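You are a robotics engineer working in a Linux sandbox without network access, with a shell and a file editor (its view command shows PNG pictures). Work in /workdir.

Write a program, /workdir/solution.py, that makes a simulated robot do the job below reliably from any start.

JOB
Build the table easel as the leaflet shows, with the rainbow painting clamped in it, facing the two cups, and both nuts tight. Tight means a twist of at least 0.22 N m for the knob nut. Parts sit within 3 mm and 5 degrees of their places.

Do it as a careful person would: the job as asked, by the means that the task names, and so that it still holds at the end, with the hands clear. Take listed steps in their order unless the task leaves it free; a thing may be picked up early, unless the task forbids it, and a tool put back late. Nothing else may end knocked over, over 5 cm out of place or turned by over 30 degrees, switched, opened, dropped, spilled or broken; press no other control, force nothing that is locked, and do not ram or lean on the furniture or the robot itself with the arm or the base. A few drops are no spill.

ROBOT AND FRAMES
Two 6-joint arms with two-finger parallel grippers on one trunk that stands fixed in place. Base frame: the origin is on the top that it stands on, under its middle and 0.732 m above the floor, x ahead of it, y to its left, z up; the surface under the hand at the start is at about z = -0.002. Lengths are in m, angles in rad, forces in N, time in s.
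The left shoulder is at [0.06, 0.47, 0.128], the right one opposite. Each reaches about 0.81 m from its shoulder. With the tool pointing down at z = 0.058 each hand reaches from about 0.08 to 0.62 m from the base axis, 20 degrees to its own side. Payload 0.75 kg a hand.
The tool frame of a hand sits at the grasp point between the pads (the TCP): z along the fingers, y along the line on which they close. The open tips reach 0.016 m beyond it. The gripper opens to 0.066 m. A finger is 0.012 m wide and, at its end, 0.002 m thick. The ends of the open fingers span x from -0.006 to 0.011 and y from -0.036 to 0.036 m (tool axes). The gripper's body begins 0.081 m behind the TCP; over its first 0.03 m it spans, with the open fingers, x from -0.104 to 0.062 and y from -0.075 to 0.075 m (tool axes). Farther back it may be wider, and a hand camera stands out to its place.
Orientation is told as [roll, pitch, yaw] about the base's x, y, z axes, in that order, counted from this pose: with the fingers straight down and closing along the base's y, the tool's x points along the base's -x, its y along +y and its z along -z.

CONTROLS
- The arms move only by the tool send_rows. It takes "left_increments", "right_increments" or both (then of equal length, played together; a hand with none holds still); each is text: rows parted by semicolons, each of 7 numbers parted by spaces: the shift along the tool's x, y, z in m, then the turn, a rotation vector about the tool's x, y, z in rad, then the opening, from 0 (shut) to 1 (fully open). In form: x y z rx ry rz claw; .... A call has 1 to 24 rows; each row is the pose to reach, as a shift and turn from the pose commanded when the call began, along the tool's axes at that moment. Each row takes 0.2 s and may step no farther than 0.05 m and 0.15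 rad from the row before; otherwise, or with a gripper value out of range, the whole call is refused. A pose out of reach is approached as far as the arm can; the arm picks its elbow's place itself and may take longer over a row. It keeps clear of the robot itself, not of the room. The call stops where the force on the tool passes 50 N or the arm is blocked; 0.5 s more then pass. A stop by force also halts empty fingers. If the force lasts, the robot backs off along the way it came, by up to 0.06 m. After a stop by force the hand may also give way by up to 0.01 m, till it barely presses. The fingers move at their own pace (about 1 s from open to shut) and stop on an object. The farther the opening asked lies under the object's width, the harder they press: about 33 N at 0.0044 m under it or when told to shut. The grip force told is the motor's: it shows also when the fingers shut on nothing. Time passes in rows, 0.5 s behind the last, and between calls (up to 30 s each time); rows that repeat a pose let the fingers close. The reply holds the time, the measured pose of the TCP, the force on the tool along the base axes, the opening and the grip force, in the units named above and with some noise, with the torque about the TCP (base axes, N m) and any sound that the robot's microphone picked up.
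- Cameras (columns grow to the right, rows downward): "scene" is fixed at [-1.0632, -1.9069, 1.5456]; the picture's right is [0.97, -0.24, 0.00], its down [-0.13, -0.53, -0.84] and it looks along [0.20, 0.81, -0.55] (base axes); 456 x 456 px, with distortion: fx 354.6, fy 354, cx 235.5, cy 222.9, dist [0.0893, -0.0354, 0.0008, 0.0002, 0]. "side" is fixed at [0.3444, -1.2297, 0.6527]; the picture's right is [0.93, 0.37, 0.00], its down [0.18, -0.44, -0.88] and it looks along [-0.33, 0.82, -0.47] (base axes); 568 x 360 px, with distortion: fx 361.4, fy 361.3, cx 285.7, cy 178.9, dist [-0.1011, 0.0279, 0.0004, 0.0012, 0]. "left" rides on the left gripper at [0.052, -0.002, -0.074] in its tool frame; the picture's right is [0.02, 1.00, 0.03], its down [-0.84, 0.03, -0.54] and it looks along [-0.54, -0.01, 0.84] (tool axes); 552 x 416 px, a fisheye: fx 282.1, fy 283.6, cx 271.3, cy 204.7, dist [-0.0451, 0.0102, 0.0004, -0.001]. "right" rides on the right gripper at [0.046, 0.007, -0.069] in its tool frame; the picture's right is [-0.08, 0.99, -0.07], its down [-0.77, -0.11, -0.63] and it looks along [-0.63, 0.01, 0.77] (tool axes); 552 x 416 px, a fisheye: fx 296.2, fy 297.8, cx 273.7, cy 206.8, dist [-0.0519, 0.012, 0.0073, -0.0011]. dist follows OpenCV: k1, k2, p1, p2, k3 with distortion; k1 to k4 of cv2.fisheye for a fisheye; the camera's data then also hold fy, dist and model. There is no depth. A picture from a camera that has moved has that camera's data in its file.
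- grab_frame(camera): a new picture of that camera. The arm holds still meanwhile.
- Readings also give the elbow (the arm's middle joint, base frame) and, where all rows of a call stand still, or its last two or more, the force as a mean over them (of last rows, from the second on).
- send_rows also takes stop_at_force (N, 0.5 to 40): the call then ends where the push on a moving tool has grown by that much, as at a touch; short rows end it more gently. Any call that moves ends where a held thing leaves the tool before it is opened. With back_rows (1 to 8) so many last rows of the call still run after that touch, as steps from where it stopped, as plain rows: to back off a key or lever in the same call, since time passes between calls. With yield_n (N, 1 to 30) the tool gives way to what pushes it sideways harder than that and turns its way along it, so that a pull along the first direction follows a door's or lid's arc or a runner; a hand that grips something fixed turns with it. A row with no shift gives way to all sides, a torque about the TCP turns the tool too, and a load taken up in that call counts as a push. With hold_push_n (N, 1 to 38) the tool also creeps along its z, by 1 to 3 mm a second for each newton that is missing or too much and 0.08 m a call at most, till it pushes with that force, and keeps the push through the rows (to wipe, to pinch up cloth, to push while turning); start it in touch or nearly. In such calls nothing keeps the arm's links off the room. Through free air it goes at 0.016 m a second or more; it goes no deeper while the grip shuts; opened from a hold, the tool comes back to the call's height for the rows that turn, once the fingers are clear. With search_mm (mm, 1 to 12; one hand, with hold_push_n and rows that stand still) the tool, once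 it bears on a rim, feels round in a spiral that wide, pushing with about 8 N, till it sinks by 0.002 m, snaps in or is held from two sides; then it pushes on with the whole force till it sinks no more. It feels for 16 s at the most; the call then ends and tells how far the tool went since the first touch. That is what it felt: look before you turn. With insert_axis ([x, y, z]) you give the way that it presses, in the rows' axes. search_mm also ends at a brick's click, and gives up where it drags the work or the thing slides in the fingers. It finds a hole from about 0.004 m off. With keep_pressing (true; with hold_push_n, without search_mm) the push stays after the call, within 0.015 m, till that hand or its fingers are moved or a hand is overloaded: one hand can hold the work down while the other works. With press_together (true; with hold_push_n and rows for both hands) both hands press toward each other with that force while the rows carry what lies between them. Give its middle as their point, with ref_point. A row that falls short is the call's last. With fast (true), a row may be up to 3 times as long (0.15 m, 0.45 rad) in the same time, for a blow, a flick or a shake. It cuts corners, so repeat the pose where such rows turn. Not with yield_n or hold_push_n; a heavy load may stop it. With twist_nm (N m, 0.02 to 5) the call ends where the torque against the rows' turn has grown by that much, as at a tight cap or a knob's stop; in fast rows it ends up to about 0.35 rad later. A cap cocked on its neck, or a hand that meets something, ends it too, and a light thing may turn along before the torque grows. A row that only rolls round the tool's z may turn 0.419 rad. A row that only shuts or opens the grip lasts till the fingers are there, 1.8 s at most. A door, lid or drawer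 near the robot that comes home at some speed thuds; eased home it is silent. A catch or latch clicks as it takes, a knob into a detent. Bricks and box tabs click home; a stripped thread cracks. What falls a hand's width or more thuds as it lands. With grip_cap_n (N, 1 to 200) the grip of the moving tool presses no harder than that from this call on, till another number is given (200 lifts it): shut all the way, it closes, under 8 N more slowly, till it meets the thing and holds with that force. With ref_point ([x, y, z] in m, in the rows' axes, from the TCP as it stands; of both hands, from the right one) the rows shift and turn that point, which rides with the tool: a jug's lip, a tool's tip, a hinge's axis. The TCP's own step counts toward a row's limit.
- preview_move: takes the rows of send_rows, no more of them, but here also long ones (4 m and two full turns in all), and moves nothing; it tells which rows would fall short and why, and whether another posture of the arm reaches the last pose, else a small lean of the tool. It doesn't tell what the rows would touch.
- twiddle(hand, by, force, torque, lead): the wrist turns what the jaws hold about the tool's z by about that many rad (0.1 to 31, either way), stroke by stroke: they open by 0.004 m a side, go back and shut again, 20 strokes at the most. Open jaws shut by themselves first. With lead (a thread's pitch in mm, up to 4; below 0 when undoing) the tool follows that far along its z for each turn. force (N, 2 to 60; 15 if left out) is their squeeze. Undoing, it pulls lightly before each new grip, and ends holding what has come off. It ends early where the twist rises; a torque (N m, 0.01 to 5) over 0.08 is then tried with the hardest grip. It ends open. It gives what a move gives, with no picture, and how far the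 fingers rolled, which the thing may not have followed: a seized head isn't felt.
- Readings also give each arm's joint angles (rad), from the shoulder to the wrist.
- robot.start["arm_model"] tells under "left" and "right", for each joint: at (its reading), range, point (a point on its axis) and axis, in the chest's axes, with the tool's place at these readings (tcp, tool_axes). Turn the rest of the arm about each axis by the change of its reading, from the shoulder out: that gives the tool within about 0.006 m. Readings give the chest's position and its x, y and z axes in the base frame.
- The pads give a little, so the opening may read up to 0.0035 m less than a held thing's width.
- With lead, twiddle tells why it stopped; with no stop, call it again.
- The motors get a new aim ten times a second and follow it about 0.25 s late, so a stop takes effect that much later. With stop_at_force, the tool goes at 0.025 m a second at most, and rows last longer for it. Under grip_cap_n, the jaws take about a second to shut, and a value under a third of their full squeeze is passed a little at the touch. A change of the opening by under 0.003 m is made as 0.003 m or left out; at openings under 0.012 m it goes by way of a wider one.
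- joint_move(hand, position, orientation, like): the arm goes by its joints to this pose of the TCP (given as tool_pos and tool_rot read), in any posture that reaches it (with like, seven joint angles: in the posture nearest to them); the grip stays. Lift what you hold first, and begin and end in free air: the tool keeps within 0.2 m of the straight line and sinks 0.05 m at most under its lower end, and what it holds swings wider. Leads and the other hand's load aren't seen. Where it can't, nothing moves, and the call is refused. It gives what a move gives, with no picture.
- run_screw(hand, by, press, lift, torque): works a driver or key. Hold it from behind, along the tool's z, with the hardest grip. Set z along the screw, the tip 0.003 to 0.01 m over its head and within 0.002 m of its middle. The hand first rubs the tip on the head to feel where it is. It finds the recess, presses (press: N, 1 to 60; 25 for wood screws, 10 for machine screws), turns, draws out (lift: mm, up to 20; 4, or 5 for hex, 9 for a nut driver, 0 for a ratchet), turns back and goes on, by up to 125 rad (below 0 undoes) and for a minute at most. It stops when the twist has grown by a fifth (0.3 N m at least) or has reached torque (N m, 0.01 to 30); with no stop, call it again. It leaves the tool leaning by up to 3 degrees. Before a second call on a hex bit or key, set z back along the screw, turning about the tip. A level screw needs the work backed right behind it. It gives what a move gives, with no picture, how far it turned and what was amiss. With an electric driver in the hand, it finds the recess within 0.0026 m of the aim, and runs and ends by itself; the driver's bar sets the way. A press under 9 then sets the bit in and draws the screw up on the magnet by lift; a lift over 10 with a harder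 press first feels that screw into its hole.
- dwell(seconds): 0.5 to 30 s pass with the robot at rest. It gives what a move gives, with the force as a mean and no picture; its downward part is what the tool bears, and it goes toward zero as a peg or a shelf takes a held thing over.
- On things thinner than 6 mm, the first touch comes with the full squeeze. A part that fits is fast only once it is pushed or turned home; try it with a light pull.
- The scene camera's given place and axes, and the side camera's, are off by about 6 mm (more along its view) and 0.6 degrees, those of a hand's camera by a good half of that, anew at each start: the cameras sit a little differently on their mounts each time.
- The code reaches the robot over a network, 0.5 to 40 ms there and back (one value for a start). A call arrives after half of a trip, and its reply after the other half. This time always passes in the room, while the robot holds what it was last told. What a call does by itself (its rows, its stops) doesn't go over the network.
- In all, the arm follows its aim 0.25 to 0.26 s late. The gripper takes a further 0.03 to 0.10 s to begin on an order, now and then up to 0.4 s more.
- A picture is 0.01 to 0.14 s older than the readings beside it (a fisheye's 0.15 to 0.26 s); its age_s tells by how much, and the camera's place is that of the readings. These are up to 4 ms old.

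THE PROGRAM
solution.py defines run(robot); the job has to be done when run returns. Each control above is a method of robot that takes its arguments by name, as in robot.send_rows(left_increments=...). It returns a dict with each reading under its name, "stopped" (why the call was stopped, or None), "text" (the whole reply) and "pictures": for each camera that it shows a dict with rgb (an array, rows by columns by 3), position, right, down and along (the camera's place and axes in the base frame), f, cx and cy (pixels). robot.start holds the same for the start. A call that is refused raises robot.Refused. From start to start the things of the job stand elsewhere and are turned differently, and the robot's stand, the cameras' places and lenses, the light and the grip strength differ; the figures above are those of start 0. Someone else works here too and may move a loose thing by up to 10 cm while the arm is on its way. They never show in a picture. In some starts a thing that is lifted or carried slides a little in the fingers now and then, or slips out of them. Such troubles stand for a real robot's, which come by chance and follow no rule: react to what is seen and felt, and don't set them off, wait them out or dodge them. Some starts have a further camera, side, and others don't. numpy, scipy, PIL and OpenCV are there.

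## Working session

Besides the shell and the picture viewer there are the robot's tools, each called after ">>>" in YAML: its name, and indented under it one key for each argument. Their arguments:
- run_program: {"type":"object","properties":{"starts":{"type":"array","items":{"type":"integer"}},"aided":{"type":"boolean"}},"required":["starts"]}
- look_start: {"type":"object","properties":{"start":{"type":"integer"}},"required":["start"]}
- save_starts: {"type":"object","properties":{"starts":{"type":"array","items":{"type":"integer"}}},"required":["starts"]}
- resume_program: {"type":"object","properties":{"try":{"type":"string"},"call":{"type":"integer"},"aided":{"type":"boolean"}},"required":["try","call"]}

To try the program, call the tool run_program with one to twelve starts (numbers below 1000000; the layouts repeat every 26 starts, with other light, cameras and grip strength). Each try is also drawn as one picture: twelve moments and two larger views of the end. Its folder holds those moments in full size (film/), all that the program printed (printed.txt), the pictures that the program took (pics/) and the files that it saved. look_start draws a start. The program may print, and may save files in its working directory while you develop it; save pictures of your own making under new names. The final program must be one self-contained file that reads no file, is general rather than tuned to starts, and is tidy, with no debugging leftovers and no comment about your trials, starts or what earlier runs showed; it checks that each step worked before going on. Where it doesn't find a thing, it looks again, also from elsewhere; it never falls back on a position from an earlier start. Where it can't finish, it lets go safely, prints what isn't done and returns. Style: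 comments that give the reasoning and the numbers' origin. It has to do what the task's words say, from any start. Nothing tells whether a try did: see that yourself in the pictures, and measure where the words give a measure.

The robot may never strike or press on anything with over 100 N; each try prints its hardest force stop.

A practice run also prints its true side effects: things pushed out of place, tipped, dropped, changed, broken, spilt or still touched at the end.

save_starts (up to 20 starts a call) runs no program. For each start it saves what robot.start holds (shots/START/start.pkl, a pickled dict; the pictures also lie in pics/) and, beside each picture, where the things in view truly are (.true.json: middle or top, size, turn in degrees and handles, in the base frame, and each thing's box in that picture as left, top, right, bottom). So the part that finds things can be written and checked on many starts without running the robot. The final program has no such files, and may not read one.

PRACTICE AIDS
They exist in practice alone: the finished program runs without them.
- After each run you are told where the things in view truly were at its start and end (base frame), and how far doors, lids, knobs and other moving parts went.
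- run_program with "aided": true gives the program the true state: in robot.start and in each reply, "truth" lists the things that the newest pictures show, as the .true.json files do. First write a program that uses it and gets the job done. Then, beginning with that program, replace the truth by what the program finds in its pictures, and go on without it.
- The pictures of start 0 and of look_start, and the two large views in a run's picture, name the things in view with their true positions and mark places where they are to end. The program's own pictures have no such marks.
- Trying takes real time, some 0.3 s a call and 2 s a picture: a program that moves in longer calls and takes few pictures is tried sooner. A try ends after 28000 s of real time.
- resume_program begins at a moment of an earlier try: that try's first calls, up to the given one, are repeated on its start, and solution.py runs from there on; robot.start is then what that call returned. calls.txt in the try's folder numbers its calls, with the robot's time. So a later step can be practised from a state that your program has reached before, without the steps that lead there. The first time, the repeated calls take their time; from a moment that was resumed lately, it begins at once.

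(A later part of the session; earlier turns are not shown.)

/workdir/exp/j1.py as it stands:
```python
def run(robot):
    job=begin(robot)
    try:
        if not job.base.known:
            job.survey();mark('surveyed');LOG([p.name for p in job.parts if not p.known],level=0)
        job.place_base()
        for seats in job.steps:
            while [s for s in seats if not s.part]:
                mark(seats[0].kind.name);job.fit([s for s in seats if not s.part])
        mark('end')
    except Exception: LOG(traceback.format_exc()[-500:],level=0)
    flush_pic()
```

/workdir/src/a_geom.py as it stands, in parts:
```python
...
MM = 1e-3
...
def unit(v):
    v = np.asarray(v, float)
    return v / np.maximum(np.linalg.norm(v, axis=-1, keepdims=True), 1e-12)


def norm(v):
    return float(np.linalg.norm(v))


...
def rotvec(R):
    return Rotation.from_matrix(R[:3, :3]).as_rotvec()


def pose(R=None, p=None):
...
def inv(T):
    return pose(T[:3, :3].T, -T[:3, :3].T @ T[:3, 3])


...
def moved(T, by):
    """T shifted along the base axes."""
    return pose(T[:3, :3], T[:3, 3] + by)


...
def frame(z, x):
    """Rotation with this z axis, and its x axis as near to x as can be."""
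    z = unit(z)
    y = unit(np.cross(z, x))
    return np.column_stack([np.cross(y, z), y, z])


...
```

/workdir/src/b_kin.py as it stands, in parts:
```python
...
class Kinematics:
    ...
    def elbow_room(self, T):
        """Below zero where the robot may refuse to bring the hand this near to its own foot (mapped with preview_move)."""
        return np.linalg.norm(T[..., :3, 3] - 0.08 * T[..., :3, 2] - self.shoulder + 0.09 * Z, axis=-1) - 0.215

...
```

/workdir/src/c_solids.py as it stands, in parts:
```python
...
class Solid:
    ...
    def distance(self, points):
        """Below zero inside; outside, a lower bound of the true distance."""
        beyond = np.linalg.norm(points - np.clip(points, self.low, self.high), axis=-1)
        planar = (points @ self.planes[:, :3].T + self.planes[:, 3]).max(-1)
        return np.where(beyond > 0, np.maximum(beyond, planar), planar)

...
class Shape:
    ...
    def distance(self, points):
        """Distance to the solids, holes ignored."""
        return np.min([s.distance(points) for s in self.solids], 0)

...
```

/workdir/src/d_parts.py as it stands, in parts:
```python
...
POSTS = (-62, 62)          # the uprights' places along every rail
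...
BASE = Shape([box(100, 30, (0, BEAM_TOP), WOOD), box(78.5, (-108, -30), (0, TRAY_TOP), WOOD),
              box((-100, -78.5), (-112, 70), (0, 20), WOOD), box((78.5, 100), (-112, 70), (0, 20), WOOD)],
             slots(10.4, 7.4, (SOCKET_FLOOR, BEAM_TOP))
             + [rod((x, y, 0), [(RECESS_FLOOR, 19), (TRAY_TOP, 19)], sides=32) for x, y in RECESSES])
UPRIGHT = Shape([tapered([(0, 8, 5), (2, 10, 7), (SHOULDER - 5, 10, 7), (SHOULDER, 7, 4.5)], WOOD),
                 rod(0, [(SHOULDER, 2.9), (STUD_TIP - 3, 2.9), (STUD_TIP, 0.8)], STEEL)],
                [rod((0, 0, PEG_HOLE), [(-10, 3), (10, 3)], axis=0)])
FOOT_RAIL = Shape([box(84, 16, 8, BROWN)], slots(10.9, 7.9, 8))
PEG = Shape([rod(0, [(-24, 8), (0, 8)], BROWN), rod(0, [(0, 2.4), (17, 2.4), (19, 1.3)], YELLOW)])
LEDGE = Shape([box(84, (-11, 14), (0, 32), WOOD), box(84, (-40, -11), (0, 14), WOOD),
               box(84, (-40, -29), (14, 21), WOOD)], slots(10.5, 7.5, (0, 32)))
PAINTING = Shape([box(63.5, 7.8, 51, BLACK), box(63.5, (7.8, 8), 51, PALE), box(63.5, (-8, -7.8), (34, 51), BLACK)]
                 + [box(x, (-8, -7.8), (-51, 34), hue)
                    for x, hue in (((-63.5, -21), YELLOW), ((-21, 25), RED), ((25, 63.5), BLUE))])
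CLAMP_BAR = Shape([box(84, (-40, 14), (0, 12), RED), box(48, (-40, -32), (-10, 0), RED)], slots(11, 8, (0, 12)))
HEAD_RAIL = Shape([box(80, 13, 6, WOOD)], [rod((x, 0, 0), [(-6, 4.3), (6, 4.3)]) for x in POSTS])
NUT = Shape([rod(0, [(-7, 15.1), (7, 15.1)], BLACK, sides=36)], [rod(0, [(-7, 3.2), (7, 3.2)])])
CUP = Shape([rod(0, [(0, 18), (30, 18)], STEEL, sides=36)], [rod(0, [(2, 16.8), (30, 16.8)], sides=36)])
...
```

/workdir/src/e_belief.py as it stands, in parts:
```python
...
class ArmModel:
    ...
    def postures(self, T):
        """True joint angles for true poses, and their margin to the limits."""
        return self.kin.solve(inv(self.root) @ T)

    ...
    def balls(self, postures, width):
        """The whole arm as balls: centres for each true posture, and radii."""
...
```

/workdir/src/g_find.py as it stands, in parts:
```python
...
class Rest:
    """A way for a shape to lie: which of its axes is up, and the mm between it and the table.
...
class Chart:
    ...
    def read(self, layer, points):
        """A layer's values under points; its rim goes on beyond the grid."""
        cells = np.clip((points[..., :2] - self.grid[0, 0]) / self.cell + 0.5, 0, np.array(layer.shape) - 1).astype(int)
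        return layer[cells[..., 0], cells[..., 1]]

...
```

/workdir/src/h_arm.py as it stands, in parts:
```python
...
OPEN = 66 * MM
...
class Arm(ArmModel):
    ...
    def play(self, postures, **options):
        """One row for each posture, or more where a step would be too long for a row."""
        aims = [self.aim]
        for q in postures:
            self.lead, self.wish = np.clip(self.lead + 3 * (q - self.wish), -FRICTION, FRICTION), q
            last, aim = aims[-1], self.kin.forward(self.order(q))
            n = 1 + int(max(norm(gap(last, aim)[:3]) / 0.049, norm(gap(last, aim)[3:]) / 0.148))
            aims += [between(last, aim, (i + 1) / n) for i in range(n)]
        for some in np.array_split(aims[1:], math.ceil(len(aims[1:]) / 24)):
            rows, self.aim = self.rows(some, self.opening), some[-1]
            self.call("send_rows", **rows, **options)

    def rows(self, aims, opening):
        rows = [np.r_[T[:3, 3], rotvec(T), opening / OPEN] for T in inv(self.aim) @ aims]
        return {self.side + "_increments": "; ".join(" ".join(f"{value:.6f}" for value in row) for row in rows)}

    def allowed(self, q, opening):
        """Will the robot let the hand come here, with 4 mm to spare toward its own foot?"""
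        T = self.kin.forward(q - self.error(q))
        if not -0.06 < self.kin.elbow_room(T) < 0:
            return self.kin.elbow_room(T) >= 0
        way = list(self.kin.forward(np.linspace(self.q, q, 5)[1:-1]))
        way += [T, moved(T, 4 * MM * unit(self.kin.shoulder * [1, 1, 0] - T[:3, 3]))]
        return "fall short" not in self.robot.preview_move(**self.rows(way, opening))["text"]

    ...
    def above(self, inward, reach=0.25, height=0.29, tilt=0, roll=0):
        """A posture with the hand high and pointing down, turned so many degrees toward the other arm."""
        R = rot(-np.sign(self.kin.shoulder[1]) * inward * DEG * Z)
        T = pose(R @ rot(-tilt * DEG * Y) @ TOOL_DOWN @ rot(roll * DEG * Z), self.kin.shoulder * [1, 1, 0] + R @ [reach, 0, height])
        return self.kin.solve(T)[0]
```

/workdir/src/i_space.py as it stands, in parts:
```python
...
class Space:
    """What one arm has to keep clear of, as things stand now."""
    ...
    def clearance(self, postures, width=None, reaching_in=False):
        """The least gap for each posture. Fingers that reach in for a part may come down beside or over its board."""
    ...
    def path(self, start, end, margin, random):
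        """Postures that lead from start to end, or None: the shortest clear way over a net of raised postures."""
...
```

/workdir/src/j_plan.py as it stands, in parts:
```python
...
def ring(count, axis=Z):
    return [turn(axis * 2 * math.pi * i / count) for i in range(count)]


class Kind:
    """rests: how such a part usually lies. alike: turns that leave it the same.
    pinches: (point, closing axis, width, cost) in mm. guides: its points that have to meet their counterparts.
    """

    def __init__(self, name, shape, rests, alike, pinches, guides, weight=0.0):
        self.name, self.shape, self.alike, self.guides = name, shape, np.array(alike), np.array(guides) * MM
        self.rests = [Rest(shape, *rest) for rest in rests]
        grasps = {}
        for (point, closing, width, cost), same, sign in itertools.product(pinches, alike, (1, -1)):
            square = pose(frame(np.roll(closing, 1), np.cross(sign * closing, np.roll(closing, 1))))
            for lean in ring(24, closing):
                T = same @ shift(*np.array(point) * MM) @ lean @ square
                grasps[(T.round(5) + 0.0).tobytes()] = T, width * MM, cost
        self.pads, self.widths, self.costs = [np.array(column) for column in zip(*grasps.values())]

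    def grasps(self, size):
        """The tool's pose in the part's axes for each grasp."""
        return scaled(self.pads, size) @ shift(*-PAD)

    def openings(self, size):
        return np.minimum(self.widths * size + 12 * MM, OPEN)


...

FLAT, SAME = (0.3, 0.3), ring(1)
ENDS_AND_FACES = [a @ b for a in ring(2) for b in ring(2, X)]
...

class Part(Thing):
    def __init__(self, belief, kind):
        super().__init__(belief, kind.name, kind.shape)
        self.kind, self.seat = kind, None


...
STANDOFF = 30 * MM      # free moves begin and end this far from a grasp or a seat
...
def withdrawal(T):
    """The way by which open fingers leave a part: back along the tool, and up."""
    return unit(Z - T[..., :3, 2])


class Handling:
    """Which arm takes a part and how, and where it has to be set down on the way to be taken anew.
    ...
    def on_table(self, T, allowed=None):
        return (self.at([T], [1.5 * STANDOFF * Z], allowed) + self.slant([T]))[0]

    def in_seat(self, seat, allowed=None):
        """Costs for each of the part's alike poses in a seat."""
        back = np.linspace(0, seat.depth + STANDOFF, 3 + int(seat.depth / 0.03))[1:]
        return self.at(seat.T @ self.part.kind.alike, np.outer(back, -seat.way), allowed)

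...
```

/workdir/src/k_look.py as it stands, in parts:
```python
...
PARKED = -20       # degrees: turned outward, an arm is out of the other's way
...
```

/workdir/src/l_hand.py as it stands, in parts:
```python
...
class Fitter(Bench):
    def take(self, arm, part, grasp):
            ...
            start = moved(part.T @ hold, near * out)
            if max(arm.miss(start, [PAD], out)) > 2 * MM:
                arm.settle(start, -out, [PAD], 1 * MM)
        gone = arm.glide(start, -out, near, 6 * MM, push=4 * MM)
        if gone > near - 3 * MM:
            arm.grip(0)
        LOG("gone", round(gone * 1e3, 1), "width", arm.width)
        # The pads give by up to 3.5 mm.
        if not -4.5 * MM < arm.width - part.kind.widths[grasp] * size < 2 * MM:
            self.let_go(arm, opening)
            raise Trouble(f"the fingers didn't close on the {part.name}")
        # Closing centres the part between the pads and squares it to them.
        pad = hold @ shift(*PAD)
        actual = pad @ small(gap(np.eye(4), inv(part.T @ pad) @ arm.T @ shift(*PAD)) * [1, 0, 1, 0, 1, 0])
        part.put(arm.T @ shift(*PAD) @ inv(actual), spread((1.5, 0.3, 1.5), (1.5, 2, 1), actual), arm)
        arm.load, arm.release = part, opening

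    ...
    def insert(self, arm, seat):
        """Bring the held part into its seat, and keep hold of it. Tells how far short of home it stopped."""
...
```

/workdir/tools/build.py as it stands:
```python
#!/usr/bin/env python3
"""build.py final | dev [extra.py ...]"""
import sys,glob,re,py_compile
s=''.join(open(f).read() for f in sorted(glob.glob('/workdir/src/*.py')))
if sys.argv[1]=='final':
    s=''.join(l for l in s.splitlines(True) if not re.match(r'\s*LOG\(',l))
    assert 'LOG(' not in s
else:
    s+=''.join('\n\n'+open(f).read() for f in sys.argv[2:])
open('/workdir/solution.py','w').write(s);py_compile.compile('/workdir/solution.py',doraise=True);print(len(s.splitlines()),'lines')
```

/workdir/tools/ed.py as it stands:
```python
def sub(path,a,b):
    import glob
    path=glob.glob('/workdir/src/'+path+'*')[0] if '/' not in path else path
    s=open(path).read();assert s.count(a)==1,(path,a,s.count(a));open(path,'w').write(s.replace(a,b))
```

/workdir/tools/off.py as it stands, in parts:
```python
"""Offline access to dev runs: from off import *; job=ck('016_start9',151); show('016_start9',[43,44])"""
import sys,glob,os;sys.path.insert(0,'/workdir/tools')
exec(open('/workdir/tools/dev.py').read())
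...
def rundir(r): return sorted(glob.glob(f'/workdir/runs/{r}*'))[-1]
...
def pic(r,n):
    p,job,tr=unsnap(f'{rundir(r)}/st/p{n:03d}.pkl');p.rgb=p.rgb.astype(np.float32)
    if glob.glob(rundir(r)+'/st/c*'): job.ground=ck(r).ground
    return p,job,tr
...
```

```bash
cd /workdir && export OMP_NUM_THREADS=1 OPENBLAS_NUM_THREADS=1; tools/lg 019_start9 77 | grep -v "PIC" ; tools/lg 019_start9 330 | grep PIC; tools/lg 019_start4 118
```

```text
  78 MARK upright real 150 cpu 47 clock 166.7
  82 fetch upright direct 1.2396115294125873 by table 4.787634475531357 here 0.7951959230862932 finish 0.11791984678024939
  82 take left upright [  0.   0. 115.] [-0.97  0.   -0.26] [ 0.26 -0.   -0.97]
  87 settle 2 0.7 0.4
  93 gone 19.0 width 0.0131
  98 insert miss 0.7 27.6 doubt 1.85
 100 settle 2 1.1 1.3
 102 insert miss 1.7 0.9 doubt 0.79
 108 settle 6 0.4 0.2
 110 insert miss 0.6 1.8 doubt 0.48
 115 entered 7.7 of 8.1
 121 short 1.2
 127 SEATED upright 0.8940937734393373 [-0.04 -0.02  0.23 -0.1   2.25 -3.08]
 127 MARK upright real 217 cpu 51 clock 251.4
 131 fetch upright direct 0.4137987536065758 by table 3.9808144895962227 here 0.19138722876022296 finish 0.11404599983384195
 131 take left upright [  0.   0. 115.] [-0.97  0.   -0.26] [ 0.26 -0.   -0.97]
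 136 settle 2 0.5 0.1
 141 gone 18.3 width 0.0131
 145 insert miss 0.4 25.2 doubt 1.28
 146 settle 1 1.4 1.2
 149 insert miss 2.6 0.4 doubt 0.61
 156 settle 7 0.6 1.1
 159 insert miss 0.6 2.0 doubt 0.47
 164 entered 7.9 of 8.1
 169 short 0.3
 175 SEATED upright 0.9375571717865755 [-0.11 -0.11  0.33 -0.92  2.24  8.94]
 175 MARK foot rail real 283 cpu 54 clock 335.3
 178 SAID preview_move ['every row is in reach'] None
 179 SAID preview_move ['every row is in reach'] None
 180 SAID preview_move ['every row is in reach'] None
 181 SAID preview_move ['every row is in reach'] None
 182 SAID preview_move ["left hand would fall short: row 4, 5 (row 4: the arm would meet the robot's body; short by 0.003 m and 0.052 rad; no clear posture reaches the last pose from here; it does with the tool turned by [0.0, 0.2
 183 SAID preview_move ['every row is in reach'] None
 184 SAID preview_move ['every row is in reach'] None
 185 SAID preview_move ["left hand would fall short: row 4, 5 (row 4: the arm would meet the robot's body; short by 0.012 m and 0.332 rad; no clear posture reaches the last pose from here; it does with the tool turned by [0.0, 0.1
 186 SAID preview_move ["left hand would fall short: row 4, 5 (row 4: the arm would meet the robot's body; short by 0.007 m and 0.192 rad; no clear posture reaches the last pose from here; it does with the tool turned by [0.0, 0.1
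 187 SAID preview_move ["left hand would fall short: row 4, 5 (row 4: the arm would meet the robot's body; short by 0.005 m and 0.122 rad; no clear posture reaches the last pose from here; it does with the tool turned by [0.0, 0.1
 188 SAID preview_move ['every row is in reach'] None
 189 SAID preview_move ['left hand would fall short: row 3, 4, 5 (row 3: joint 6 at its end (1 is at the shoulder); short by 0.012 m and 2.548 rad; no clear posture reaches the last pose from here; it does with the tool turned by 
 190 SAID preview_move ['left hand would fall short: row 3, 4, 5 (row 3: joint 6 at its end (1 is at the shoulder); short by 0.012 m and 2.548 rad; no clear posture reaches the last pose from here; it does with the tool turned by 
 191 SAID preview_move ['left hand would fall short: row 3, 4, 5 (row 3: joint 6 at its end (1 is at the shoulder); short by 0.011 m and 2.496 rad; no clear posture reaches the last pose from here; it does with the tool turned by 
 192 SAID preview_move ['left hand would fall short: row 3, 4, 5 (row 3: joint 6 at its end (1 is at the shoulder); short by 0.011 m and 2.496 rad; no clear posture reaches the last pose from here; it does with the tool turned by 
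 193 SAID preview_move ['left hand would fall short: row 3, 4, 5 (row 3: joint 6 at its end (1 is at the shoulder); short by 0.01 m and 2.461 rad; no clear posture reaches the last pose from here; it does with the tool turned by [
 194 SAID preview_move ['left hand would fall short: row 3, 4, 5 (row 3: joint 6 at its end (1 is at the shoulder); short by 0.01 m and 2.461 rad; no clear posture reaches the last pose from here; it does with the tool turned by [
 195 SAID preview_move ['left hand would fall short: row 3, 4, 5 (row 3: joint 6 at its end (1 is at the shoulder); short by 0.01 m and 2.339 rad; no clear posture reaches the last pose from here; it does with the tool turned by [
 196 SAID preview_move ['left hand would fall short: row 3, 4, 5 (row 3: joint 6 at its end (1 is at the shoulder); short by 0.01 m and 2.339 rad; no clear posture reaches the last pose from here; it does with the tool turned by [
 197 SAID preview_move ['left hand would fall short: row 3, 4, 5 (row 3: joint 6 at its end (1 is at the shoulder); short by 0.015 m and 2.496 rad; no clear posture reaches the last pose from here; it does with the tool turned by 
 198 SAID preview_move ['left hand would fall short: row 3, 4, 5 (row 3: joint 6 at its end (1 is at the shoulder); short by 0.015 m and 2.496 rad; no clear posture reaches the last pose from here; it does with the tool turned by 
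 199 SAID preview_move ['left hand would fall short: row 3, 4, 5 (row 3: joint 6 at its end (1 is at the shoulder); short by 0.015 m and 2.443 rad; no clear posture reaches the last pose from here; it does with the tool turned by 
 200 SAID preview_move ['left hand would fall short: row 3, 4, 5 (row 3: joint 6 at its end (1 is at the shoulder); short by 0.014 m and 2.443 rad; no clear posture reaches the last pose from here; it does with the tool turned by 
 201 SAID preview_move ['left hand would fall short: row 3, 4, 5 (row 3: joint 6 at its end (1 is at the shoulder); short by 0.014 m and 2.391 rad; no clear posture reaches the last pose from here; it does with the tool turned by 
 202 SAID preview_move ['left hand would fall short: row 3, 4, 5 (row 3: joint 6 at its end (1 is at the shoulder); short by 0.014 m and 2.391 rad; no clear posture reaches the last pose from here; it does with the tool turned by 
 203 SAID preview_move ['left hand would fall short: row 3, 4, 5 (row 3: joint 6 at its end (1 is at the shoulder); short by 0.017 m and 2.409 rad; no clear posture reaches the last pose from here; it does with the tool turned by 
 204 SAID preview_move ['left hand would fall short: row 3, 4, 5 (row 3: joint 6 at its end (1 is at the shoulder); short by 0.017 m and 2.409 rad; no clear posture reaches the last pose from here; it does with the tool turned by 
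 205 SAID preview_move ['left hand would fall short: row 3, 4, 5 (row 3: joint 6 at its end (1 is at the shoulder); short by 0.015 m and 2.391 rad; another posture of the arm reaches the last pose)'] None
 206 SAID preview_move ['left hand would fall short: row 3, 4, 5 (row 3: joint 6 at its end (1 is at the shoulder); short by 0.015 m and 2.391 rad; another posture of the arm reaches the last pose)'] None
 207 SAID preview_move ['left hand would fall short: row 3, 4, 5 (row 3: joint 6 at its end (1 is at the shoulder); short by 0.015 m and 2.339 rad; another posture of the arm reaches the last pose)'] None
 207 fetch foot rail direct inf by table 6.987191879156206 here 0.7395876272218737 finish 0.42473359042460146
 207 take left foot rail [0.  0.  3.5] [-0.  0. -1.] [ 1. -0. -0.]
 212 settle 2 0.4 0.5
 218 gone 18.7 width 0.0314
 225 settle 2 1.3 0.6
 233 fetch foot rail direct 3.055851708637066 by table 6.903235669943273 here 0.6340187357482253 finish 0.4243825060360076
 233 take left foot rail [-76.    0.    3.5] [ 0.71 -0.   -0.71] [ 0.71 -0.    0.71]
 238 settle 2 0.7 0.9
 243 gone 17.4 width 0.0317
 248 insert miss 1.0 26.4 doubt 3.91
 249 settle 1 0.5 1.1
 251 insert miss 0.4 0.7 doubt 1.83
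 254 insert miss 1.1 0.4 doubt 0.62
 258 settle 4 0.4 1.8
 273 entered 39.1 of 39.5
 300 short -0.6
 306 SEATED foot rail 0.8132257913387121 [-1.27  0.08 -0.48 -6.92 -1.28  2.53]
 306 MARK peg real 420 cpu 64 clock 487.1
 310 SAID preview_move ["right hand would fall short: row 4, 5 (row 4: the arm would meet the robot's body; short by 0.002 m and 0.052 rad; no clear posture reaches the last pose from here; it does with the tool turned by [-0.157,
 311 SAID preview_move ["right hand would fall short: row 4, 5 (row 4: the arm would meet the robot's body; short by 0.003 m and 0.07 rad; no clear posture reaches the last pose from here; it does with the tool turned by [-0.157, 
 312 SAID preview_move ["right hand would fall short: row 4, 5 (row 4: the arm would meet the robot's body; short by 0.013 m and 0.157 rad; no clear posture reaches the last pose from here; it does with the tool turned by [-0.262,
 313 SAID preview_move ["right hand would fall short: row 4, 5 (row 4: the arm would meet the robot's body; short by 0.013 m and 0.14 rad; no clear posture reaches the last pose from here; it does with the tool turned by [-0.157, 
 314 SAID preview_move ['every row is in reach'] None
 315 SAID preview_move ['every row is in reach'] None
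 316 SAID preview_move ["right hand would fall short: row 4, 5 (row 4: the arm would meet the robot's body; short by 0.01 m and 0.227 rad; no clear posture reaches the last pose from here; it does with the tool turned by [-0.157, 
 317 SAID preview_move ["right hand would fall short: row 4, 5 (row 4: the arm would meet the robot's body; short by 0.01 m and 0.209 rad; no clear posture reaches the last pose from here; it does with the tool turned by [-0.157, 
 318 SAID preview_move ['every row is in reach'] None
 319 SAID preview_move ['every row is in reach'] None
 320 SAID preview_move ['every row is in reach'] None
 321 SAID preview_move ['every row is in reach'] None
 322 SAID preview_move ['every row is in reach'] None
 323 SAID preview_move ["right hand would fall short: row 5 (row 5: the arm would meet the robot's body; short by 0.005 m and 0.035 rad; no clear posture reaches the last pose from here; it does with the tool turned by [-0.105, 0.
 324 SAID preview_move ["right hand would fall short: row 5 (row 5: the arm would meet the robot's body; short by 0.005 m and 0.035 rad; no clear posture reaches the last pose from here; it does with the tool turned by [-0.105, 0.
 325 SAID preview_move ['every row is in reach'] None
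 326 SAID preview_move ['every row is in reach'] None
 327 SAID preview_move ['right hand would fall short: row 4, 5 (row 4: joint 6 at its end (1 is at the shoulder); short by 0.002 m and 0.977 rad; another posture of the arm reaches the last pose)'] None
 328 SAID preview_move ['right hand would fall short: row 4, 5 (row 4: joint 6 at its end (1 is at the shoulder); short by 0.002 m and 0.995 rad; another posture of the arm reaches the last pose)'] None
 329 SAID preview_move ['right hand would fall short: row 4, 5 (row 4: joint 6 at its end (1 is at the shoulder); short by 0.002 m and 0.611 rad; no clear posture reaches the last pose from here; it does with the tool turned by [-
 330 SAID preview_move ['right hand would fall short: row 4, 5 (row 4: joint 6 at its end (1 is at the shoulder); short by 0.002 m and 0.593 rad; no clear posture reaches the last pose from here; it does with the tool turned by [-
 331 SAID preview_move ["right hand would fall short: row 4, 5 (row 4: the arm would meet the robot's body; short by 0.019 m and 2.513 rad; another posture of the arm reaches the last pose)"] None
 332 SAID preview_move ['right hand would fall short: row 4, 5 (row 4: joint 6 at its end (1 is at the shoulder); short by 0.002 m and 0.89 rad; another posture of the arm reaches the last pose)'] None
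 333 SAID preview_move ['right hand would fall short: row 4, 5 (row 4: joint 6 at its end (1 is at the shoulder); short by 0.002 m and 0.89 rad; another posture of the arm reaches the last pose)'] None
 334 SAID preview_move ["right hand would fall short: row 4, 5 (row 4: the arm would meet the robot's body; short by 0.003 m and 2.007 rad; no clear posture reaches the last pose from here; it does with the tool turned by [-0.506,
 335 SAID preview_move ["right hand would fall short: row 4, 5 (row 4: the arm would meet the robot's body; short by 0.003 m and 2.007 rad; no clear posture reaches the last pose from here; it does with the tool turned by [-0.506,
 336 SAID preview_move ["right hand would fall short: row 4, 5 (row 4: the arm would meet the robot's body; short by 0.011 m and 2.409 rad; another posture of the arm reaches the last pose)"] None
 337 SAID preview_move ["right hand would fall short: row 4, 5 (row 4: the arm would meet the robot's body; short by 0.011 m and 2.409 rad; another posture of the arm reaches the last pose)"] None
 338 SAID preview_move ["right hand would fall short: row 4, 5 (row 4: the arm would meet the robot's body; short by 0.02 m and 2.304 rad; another posture of the arm reaches the last pose)"] None
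 339 SAID preview_move ["right hand would fall short: row 4, 5 (row 4: the arm would meet the robot's body; short by 0.005 m and 2.199 rad; no clear posture reaches the last pose from here; it does with the tool turned by [-0.262,
 340 SAID preview_move ["right hand would fall short: row 4, 5 (row 4: the arm would meet the robot's body; short by 0.006 m and 2.199 rad; no clear posture reaches the last pose from here; it does with the tool turned by [-0.262,
 341 SAID preview_move ["right hand would fall short: row 4, 5 (row 4: the arm would meet the robot's body; short by 0.004 m and 2.321 rad; no clear posture reaches the last pose from here; it does with the tool turned by [-0.035,
 342 SAID preview_move ["right hand would fall short: row 4, 5 (row 4: the arm would meet the robot's body; short by 0.004 m and 2.321 rad; no clear posture reaches the last pose from here; it does with the tool turned by [-0.035,
 342 fetch peg direct inf by table 4.371475163111722 here 0.26721792463873867 finish 0.22776577276738724
 342 take right peg [  1.   0. -13.] [-1.  0. -0.] [ 0.  0. -1.]
 350 settle 4 1.1 0.1
 356 gone 19.0 width 0.0181
 362 SAID send_rows ['stops so far: 1, the hardest at 59 N', 'stopped in row 6 (right hand): the force on the tool passed its limit at 59 N (the readings are from after the stop); the commanded pose is now the measured one'] stopp
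 362 ^^^^^^^^^^^^^^^^^
 346 PIC 60 right
 351 PIC 61 right
 358 PIC 62 right
 361 PIC 63 right
 119 PIC 38 left
 121 PIC 39 left
 121 insert miss 1.2 26.9 doubt 1.51
 123 settle 2 0.4 0.8
 125 PIC 40 right
 125 insert miss 1.0 1.4 doubt 0.56
 130 settle 5 0.3 0.5
 133 PIC 41 right
 133 insert miss 0.7 0.2 doubt 0.65
 137 entered 8.6 of 8.4
 142 short 1.1
 148 PIC 42 right
 148 SEATED upright 0.8145875143350516 [-0.07 -0.25  0.59  1.21  3.63  1.8 ]
 148 MARK upright real 260 cpu 58 clock 297.6
 153 PIC 43 left
 153 fetch upright direct 0.3683246376373015 by table 4.192587370060137 here 0.1858538179868185 finish 0.11149685056063344
 153 take left upright [  0.   0. 115.] [-0.97  0.   -0.26] [ 0.26 -0.   -0.97]
 157 PIC 44 left
 159 settle 2 0.6 0.4
 160 PIC 45 left
 164 gone 17.5 width 0.0137
 165 SAID send_rows ['stopped in row 7 (left hand): the held thing left the tool; the commanded pose is now the measured one'] stopped in row 7 (left hand): the held thing left the tool; the commanded pose is now the measured one
 165 ~~~^^^^^^^^^^^^^^^^^^^^^^^
```

```bash
cd /workdir && export OMP_NUM_THREADS=1 OPENBLAS_NUM_THREADS=1; python3 tools/off.py 019_start9 59,60,61,62 "f=2.6,crop=(130,170,420,416)"
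```

```text
(no output)
```

View /workdir/tmp/a.png

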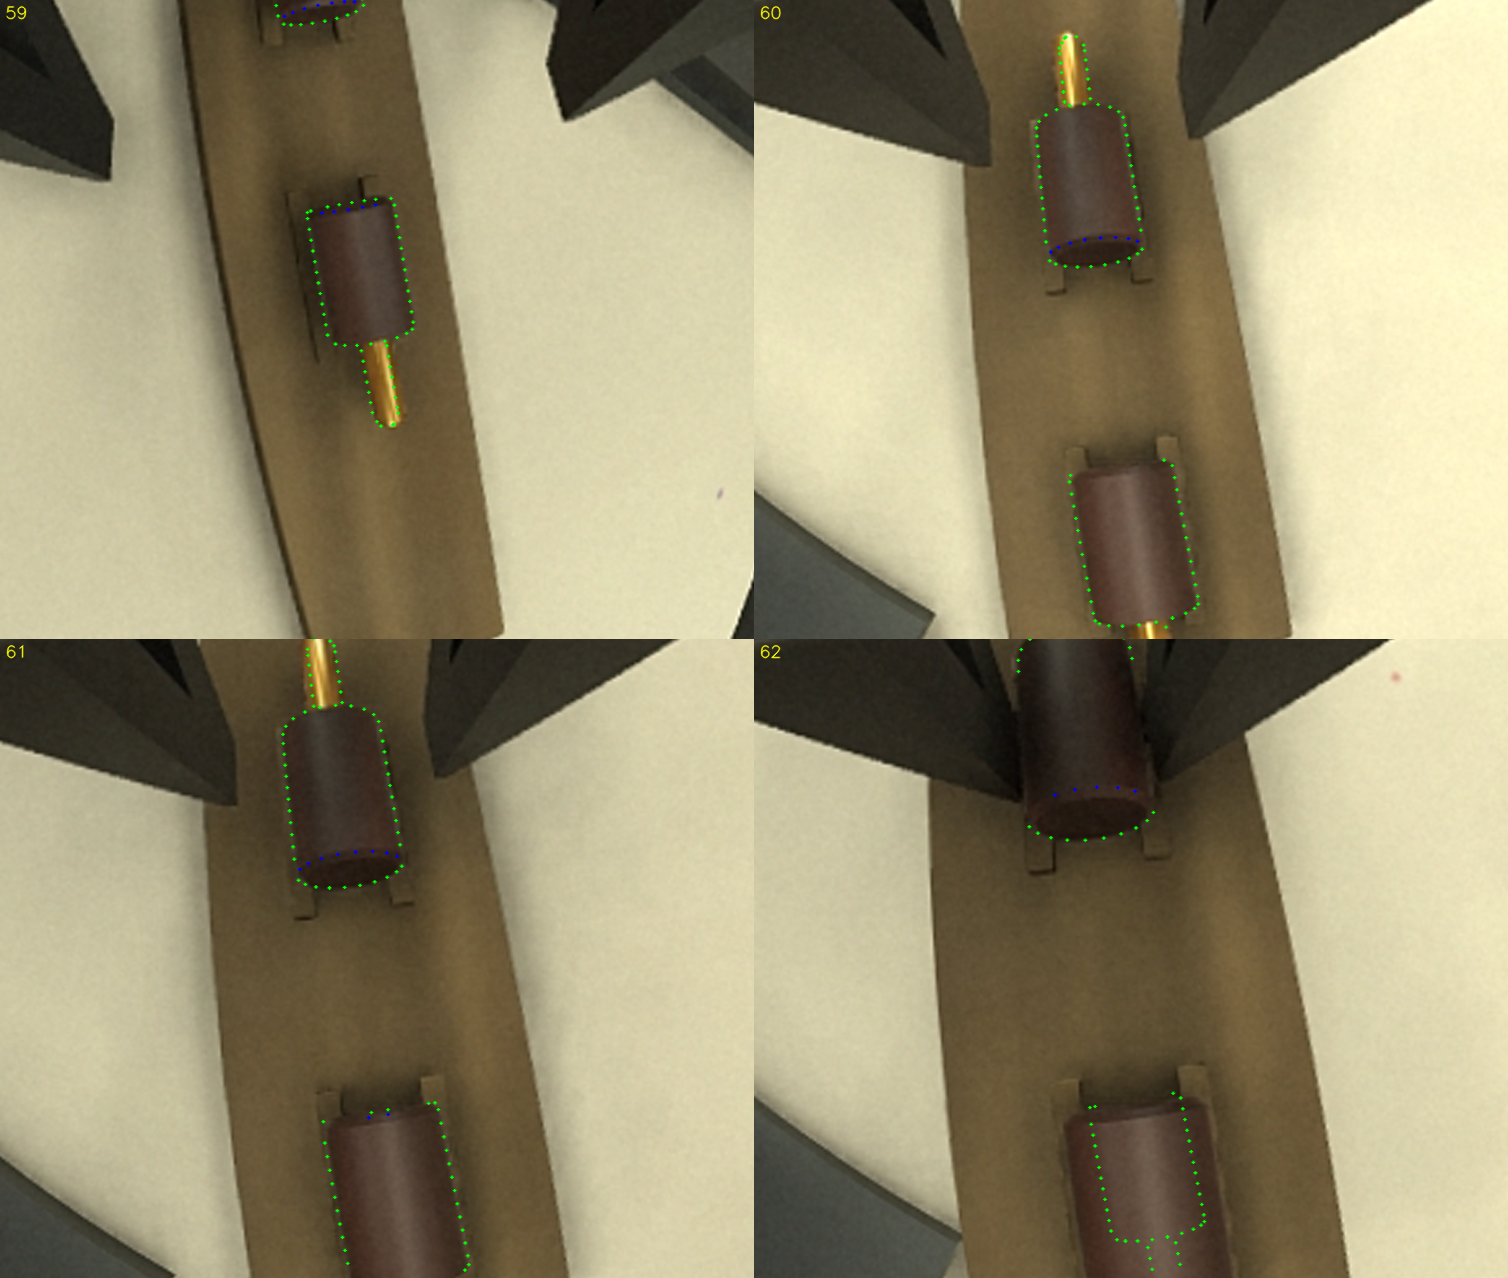

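```bash
cd /workdir
cat > tmp/e.py <<'EOF'
import sys;sys.path.insert(0,'/workdir/tools')
from ed import sub
s=open('src/j_plan.py').read()
a=s.index('class Kind:');b=s.index('    def grasps(self, size)')
s=s[:a]+'''class Kind:
    """rests: how such a part usually lies. alike: turns that leave it the same. guides: its points that
    have to meet their counterparts, in mm. pinches: point, closing axis, width, the side that the fingers
    come from (or any), and a cost. From that side the tips end 7 mm past the point, however the hand leans.
    """

    def __init__(self, name, shape, rests, alike, guides, pinches):
        self.name, self.shape, self.alike, self.guides = name, shape, np.array(alike), np.array(guides) * MM
        self.rests = [Rest(shape, *rest) for rest in rests]
        grasps = {}
        for (point, closing, width, side, cost), same, sign in itertools.product(pinches, alike, (1, -1)):
            square = pose(frame(np.roll(closing, 1), np.cross(sign * closing, np.roll(closing, 1))))
            for tool in ring(24, closing) @ square:
                across, _, ahead = -side @ tool[:3, :3]
                if ahead > -0.01:
                    T = same @ moved(tool, (point + side * (7 * ahead + 6 * abs(across) - 7)) * MM)
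                    grasps[(T.round(5) + 0.0).tobytes()] = T, width * MM, cost
        self.pads, self.widths, self.costs = [np.array(column) for column in zip(*grasps.values())]

'''+s[b:]
a=s.index('FLAT, SAME =');b=s.index('class Part(')
s=s[:a]+'''FLAT, SAME, ANY = (0.3, 0.3), ring(1), np.zeros(3)
ENDS_AND_FACES = [a @ b for a in ring(2) for b in ring(2, X)]
MIDDLE, HOLES = [(0, 0, 0)], [(x, 0, 0) for x in POSTS]
KINDS = {kind.name: kind for kind in (
    Kind("base", BASE, [(Z,)], SAME, MIDDLE,
         [((x, y, z), X, 22, Z, cost) for x in (-89.25, 89.25) for y, z, cost in ((54, 13, 0), (-75, 23, 1))]),
    Kind("clamp bar", CLAMP_BAR, [(Z, -1, (3, 5))], SAME, HOLES,
         [((x, -13, 9), Y, 54, Z, abs(x) / 100) for x in (0, -22, 22, -42, 42, -72, 72)]),
    Kind("ledge", LEDGE, [(Z,)], SAME, HOLES,
         [((x, 1.5, 24), Y, 25, Z, abs(x) / 40) for x in (0, -30, 30, -56, 56, -66, 66, -76, 76)]),
    Kind("upright", UPRIGHT, [(X, 14, (4, 3)), (X, 2, (4, 3))], ring(2), MIDDLE,
         [(2 * side + z * Z, closing, width, side, abs(z - 115) / 50)
          for z in (100, 115, 135, 160) for closing, width, side in ((Y, 14, ANY), (X, 20, Y))]),
    Kind("foot rail", FOOT_RAIL, [(Z, 0, FLAT, 2)], ENDS_AND_FACES, HOLES,
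         [((x, 0, 1.5), Y, 32, Z, x / 60) for x in (0, 30, 56, 66, 76)] + [((0, 4, 0), Z, 16, Y, 0)]),
    Kind("painting", PAINTING, [(Z, 5, (4, 1)), (Y, 2, (3, 4), 2), (-Y, 2, (3, 4))], SAME, [(x, 0, -51) for x in POSTS],
         [((x, 0, z), Y, 16, ANY, abs(x) / 100) for x in (0, -26, 26, -52, 52) for z in (-40, 0, 40) if z or abs(x) > 50]),
    Kind("head rail", HEAD_RAIL, [(Z, 0, FLAT, 2)], ENDS_AND_FACES, HOLES,
         [((x, 0, 3.3), Y, 26, Z, x / 100) for x in (0, 20, 38)] + [((0, 3, 0), Z, 12, Y, 0)]),
    Kind("nut", NUT, [(Z, 0, FLAT, 0)], [a @ b for a in ring(12) for b in ring(2, X)], MIDDLE, [((0, 0, 2.5), Y, 30, Z, 0)]),
    Kind("cup", CUP, [(Z, 0, FLAT, 0)], ring(12), MIDDLE, [((0, 0, 20), Y, 36, ANY, 0)]),
    # The tips have to pass a peg's axis, but stay above the rails of its cradle, 5 mm below that.
    Kind("peg", PEG, [(X, 8, (1.5, 1))], ring(24), [(0, 0, 19)], [((4.2, 0, -13), Y, 16, X, 0)]),
)}


'''+s[b:]
open('src/j_plan.py','w').write(s)
sub('h_','''        rows = [np.r_[T[:3, 3], rotvec(T), opening / OPEN] for T in inv(self.aim) @ aims]
        return {self.side + "_increments": "; ".join(" ".join(f"{value:.6f}" for value in row) for row in rows)}
''','''        rows, turned = [], np.zeros(3)
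        for T in inv(self.aim) @ aims:
            # Past a half turn, the rotation vector has to go on growing instead of flipping.
            turned = min(rotvec(T), rotvec(T) - 2 * math.pi * unit(rotvec(T)), key=lambda vector: norm(vector - turned))
            rows.append(" ".join(f"{value:.6f}" for value in (*T[:3, 3], *turned, opening / OPEN)))
        return {self.side + "_increments": "; ".join(rows)}
''')
sub('h_','np.linspace(self.q, q, 5)[1:-1]','np.linspace(self.q, q, 9)[1:-1]')
sub('h_','math.ceil(len(aims[1:]) / 24)','math.ceil(len(aims[1:]) / 21)')
sub('l_','part.kind.widths[grasp] * size < 2 * MM','part.kind.widths[grasp] * size < 1 * MM')
sub('tools/hooks.py',"            else:\n                x=","            elif n!='preview_move':\n                x=")
EOF
python3 tmp/e.py
cat > tools/res <<'EOF'
#!/bin/bash
# res RUN CALL [exp] : build a dev program that resumes from that checkpoint
d=$(ls -d /workdir/runs/$1* | tail -1)
printf "RESUME='%s/st/c%04d.pkl'\n" $d $2 > /workdir/tmp/resume.py
python3 /workdir/tools/build.py dev /workdir/tools/hooks.py /workdir/tmp/resume.py ${3:-/workdir/exp/j1.py}
EOF
chmod +x tools/res; tools/res 019_start9 306; sed -n 305,308p runs/019_start9/calls.txt
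```

```text
2166 lines
305 487.1 s send_rows
306 487.1 s grab_frame
307 492.6 s send_rows
308 495.9 s send_rows
```

>>> resume_program:
  try: "019_start9"
  call: 306
  aided: true

```text
start 9: the program ran to its end; ended at 549 s after 54 calls; force stops 0; side effects: none; picture: runs/020_start9/film.png
truly, at the start (base frame, m): easel base middle [0.289, 0.021, 0.012], turned 108.0 degrees; upright middle [0.324, 0.325, 0.019], turned -36.0 degrees; upright middle [0.359, 0.308, 0.019], turned 49.0 degrees; ledge peg middle [0.197, -0.338, 0.009], turned -135.0 degrees; ledge peg middle [0.153, -0.273, 0.009], turned -31.0 degrees; foot rail middle [0.245, 0.292, 0.001], turned -88.0 degrees; ledge middle [0.305, -0.208, 0.01], turned -84.0 degrees; rainbow painting middle [0.446, 0.331, 0.053], turned 97.0 degrees; clamp bar middle [0.455, -0.233, 0.007], turned -99.0 degrees; head rail middle [0.485, -0.417, -0.001], turned -42.0 degrees; steel cup middle [0.339, -0.351, 0.009], turned -36.0 degrees; steel cup middle [0.322, -0.551, 0.009], turned -60.0 degrees; knob nut middle [0.059, 0.313, 0.0], turned -24.0 degrees; knob nut middle [0.08, 0.213, 0.0], turned 28.0 degrees; leaflet middle [0.615, -0.01, 0.132], turned -85.0 degrees; top block middle [0.333, -0.614, 0.003], turned -74.0 degrees
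truly, at the end (base frame, m): easel base middle [0.253, 0.008, 0.012], turned 94.0 degrees; upright middle [0.227, 0.069, 0.128], turned -86.0 degrees; upright middle [0.236, -0.056, 0.128], turned -86.0 degrees; ledge peg middle [0.196, -0.338, 0.009], turned -145.0 degrees; ledge peg middle [0.13, -0.018, 0.002], turned -82.0 degrees; foot rail middle [0.231, 0.007, 0.038], turned 94.0 degrees; ledge middle [0.305, -0.208, 0.01], turned -84.0 degrees; rainbow painting middle [0.446, 0.331, 0.053], turned 97.0 degrees; clamp bar middle [0.455, -0.233, 0.007], turned -99.0 degrees; head rail middle [0.485, -0.417, -0.001], turned -42.0 degrees; steel cup middle [0.339, -0.351, 0.009], turned -36.0 degrees; steel cup middle [0.322, -0.551, 0.009], turned -60.0 degrees; knob nut middle [0.059, 0.313, 0.0], turned -24.0 degrees; knob nut middle [0.08, 0.213, 0.0], turned 28.0 degrees; top block middle [0.333, -0.614, 0.003], turned -74.0 degrees; corner block middle [0.315, 0.687, 0.01], turned -75.0 degrees
eats)
                ~~~~~~~~~~^^^^^^^
  File "solution.py", line 1925, in fetch
    self.take(self.arms[a], part, grasp)
    ~~~~~~~~~^^^^^^^^^^^^^^^^^^^^^^^^^^^
  File "solution.py", line 1852, in take
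    self.go(arm, arm.postures(moved(part.T @ hold, STANDOFF * out))[0])
    ~~~~~~~^^^^^^^^^^^^^^^^^^^^^^^^^^^^^^^^^^^^^^^^^^^^^^^^^^^^^^^^^^^^
  File "solution.py", line 1719, in go
    raise Trouble(f"the {arm.side} arm finds no clear way")
<run_path>.Trouble: the left arm finds no clear way
```

```bash
cd /workdir && export OMP_NUM_THREADS=1 OPENBLAS_NUM_THREADS=1; tools/lg 020 | cut -c1-160; ls runs/020_start9/st; head -3 runs/020_start9/calls.txt; tail -1 runs/020_start9/calls.txt; python3 - <<'EOF'
import sys;sys.path.insert(0,'/workdir/tools')
from off import *
n=int(sorted(glob.glob(rundir('020')+'/st/p*'))[-1][-7:-4]);p,job,tr=pic('020',n)
part=min([x for x in job.parts if x.name=='peg'],key=lambda x:abs(x.T[1,3]))
h=Handling(part,job.arms,job.ground);arm=job.arms[0]
for seat in job.steps[2]:
    d=h.on_table(part.T)+h.holding+h.in_seat(seat).min(0)
    if not np.isfinite(d.min()): continue
    a,g=np.unravel_index(d.argmin(),d.shape);T=part.T@h.grasps[g];q=arm.postures(moved(T,STANDOFF*withdrawal(T)))[0]
    sp=Space(arm,job.ground);print(a,arm.posture,q,sp.clearance([arm.posture,q])*1e3,arm.kin.elbow_room(arm.T),arm.other.posture)
    for m in(.02,.012,.005): t=time.time();print(sp.path(arm.posture,q,m,job.random),time.time()-t)
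    print(sp.clearance(np.linspace(arm.posture,q,30))*1e3)
EOF
```

```text
 306 MARK peg real 293 cpu 1 clock 0
 310 PIC 59 right
 329 fetch peg direct inf by table 4.334736628896143 here 0.23620448844132277 finish 0.24115192149943954
 329 take right peg [  4.2   0.  -13. ] [-1.  0. -0.] [ 0.  0. -1.]
 333 PIC 60 right
 335 settle 2 0.4 0.1
 336 PIC 61 right
 341 gone 18.1 width 0.0148
 343 PIC 62 right
 346 PIC 63 right
 348 settle 2 0.3 0.3
 357 PIC 64 right
 357 fetch peg direct 1.306231635550402 by table 4.108451504555547 here 0.2881950937823945 finish 0.24450258428467198
 357 take left peg [  5.33   1.43 -13.  ] [-0.93 -0.25  0.26] [-0.25 -0.07 -0.97]
 360 eats)
c0306.pkl
p059.pkl
p060.pkl
p061.pkl
p062.pkl
p063.pkl
p064.pkl
1 0.8 s joint_move
2 5.1 s send_rows
3 5.8 s joint_move
360 549.1 s send_rows
1 [ 0.35 -0.34  1.71  0.    1.78  0.  ] [-1.44  0.58  1.35  0.01  1.22 -1.59] [ 40.   -53.18] 0.20615835471712832 [ 1.47  0.35  1.69 -0.19  0.94  1.16]
[array([-1.28, -0.03,  1.24,  0.01,  1.94, -1.44]), array([-1.44,  0.58,  1.35,  0.01,  1.22, -1.59])] 2.429694652557373
[array([-1.33,  0.21,  1.04,  0.01,  1.89, -1.47]), array([-1.44,  0.58,  1.35,  0.01,  1.22, -1.59])] 0.518578052520752
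[array([-1.27,  0.19,  1.26,  0.01,  1.7 , -1.45]), array([-1.44,  0.58,  1.35,  0.01,  1.22, -1.59])] 2.071141242980957
[ 40.    40.    40.    40.    40.    40.    40.    40.    40.    40.    40.    40.    40.    40.    40.    40.    40.    40.    40.    40.    40.    23.08  -2.13 -16.77 -11.49 -20.   -41.89 -48.98 -42.01 -53.18]
0 [ 0.35 -0.34  1.71  0.    1.78  0.  ] [-1.54  0.83  0.93  0.24  1.67 -1.66] [ 40.   -56.66] 0.20615835471712832 [ 1.47  0.35  1.69 -0.19  0.94  1.16]
None 2.2915048599243164
None 2.423060178756714
None 2.610618829727173
[ 40.    40.    40.    40.    40.    40.    40.    40.    40.    40.    40.    40.    40.    40.    40.    40.    40.    40.    40.    40.    40.    19.58  -0.23 -10.87 -26.37 -41.76 -39.31 -43.24 -76.8  -56.66]
```

```bash
cd /workdir && export OMP_NUM_THREADS=1 OPENBLAS_NUM_THREADS=1; cat > tmp/d1.py <<'EOF'
import sys;sys.path.insert(0,'/workdir/tools')
from off import *
p,job,tr=pic('020',64)
part=min([x for x in job.parts if x.name=='peg'],key=lambda x:abs(x.T[1,3]))
arm=job.arms[0];arm.other.q=arm.other.above(PARKED);arm.width=.028
h=Handling(part,job.arms,job.ground)
seat=job.steps[2][1]
d=h.on_table(part.T)+h.holding+h.in_seat(seat).min(0)
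a,g=np.unravel_index(d.argmin(),d.shape);T=part.T@h.grasps[g];q=arm.postures(moved(T,STANDOFF*withdrawal(T)))[0]
sp=Space(arm,job.ground);print(a,arm.posture,q,sp.clearance([arm.posture,q])*1e3);print(T)
for m in(.02,.012,.005): t=time.time();print(sp.path(arm.posture,q,m,job.random),time.time()-t)
Ts=np.array([moved(T,z*Z) for z in np.arange(0,.3,.02)]);Q,M=arm.postures(Ts);print(sp.clearance(Q)*1e3,M)
for q in Q[[2,4,6,8]]:
    c,r=arm.balls(q,.028);print([(i,round((b.distance(c[0])-r).min()*1e3,1),(b.distance(c[0])-r).argmin()) for i,b in enumerate(sp.bodies) if (b.distance(c[0])-r)[:-8].min()<.02])
EOF
python3 tmp/d1.py
```

```text
0 [ 0.35 -0.34  1.71  0.    1.78  0.  ] [-1.54  0.83  0.93  0.24  1.67 -1.66] [40.   11.27]
[[-0.97 -0.14  0.22  0.12]
 [-0.08  0.96  0.29 -0.02]
 [-0.25  0.26 -0.93  0.02]
 [ 0.    0.    0.    1.  ]]
None 2.7433114051818848
None 2.5808005332946777
None 3.0915091037750244
[ 1.81 10.98 12.87 13.18 13.06 13.01 13.05 13.21 13.6  13.33 12.13 11.13 10.85 11.87 13.16] [ 0.33  0.32  0.3   0.28  0.25  0.22  0.19  0.14  0.07 -0.09 -0.15 -0.21 -0.27 -0.35 -0.42]
[(4, np.float64(15.9), np.int64(57))]
[(4, np.float64(16.1), np.int64(64))]
[(4, np.float64(16.0), np.int64(64))]
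[(4, np.float64(16.6), np.int64(64))]
```

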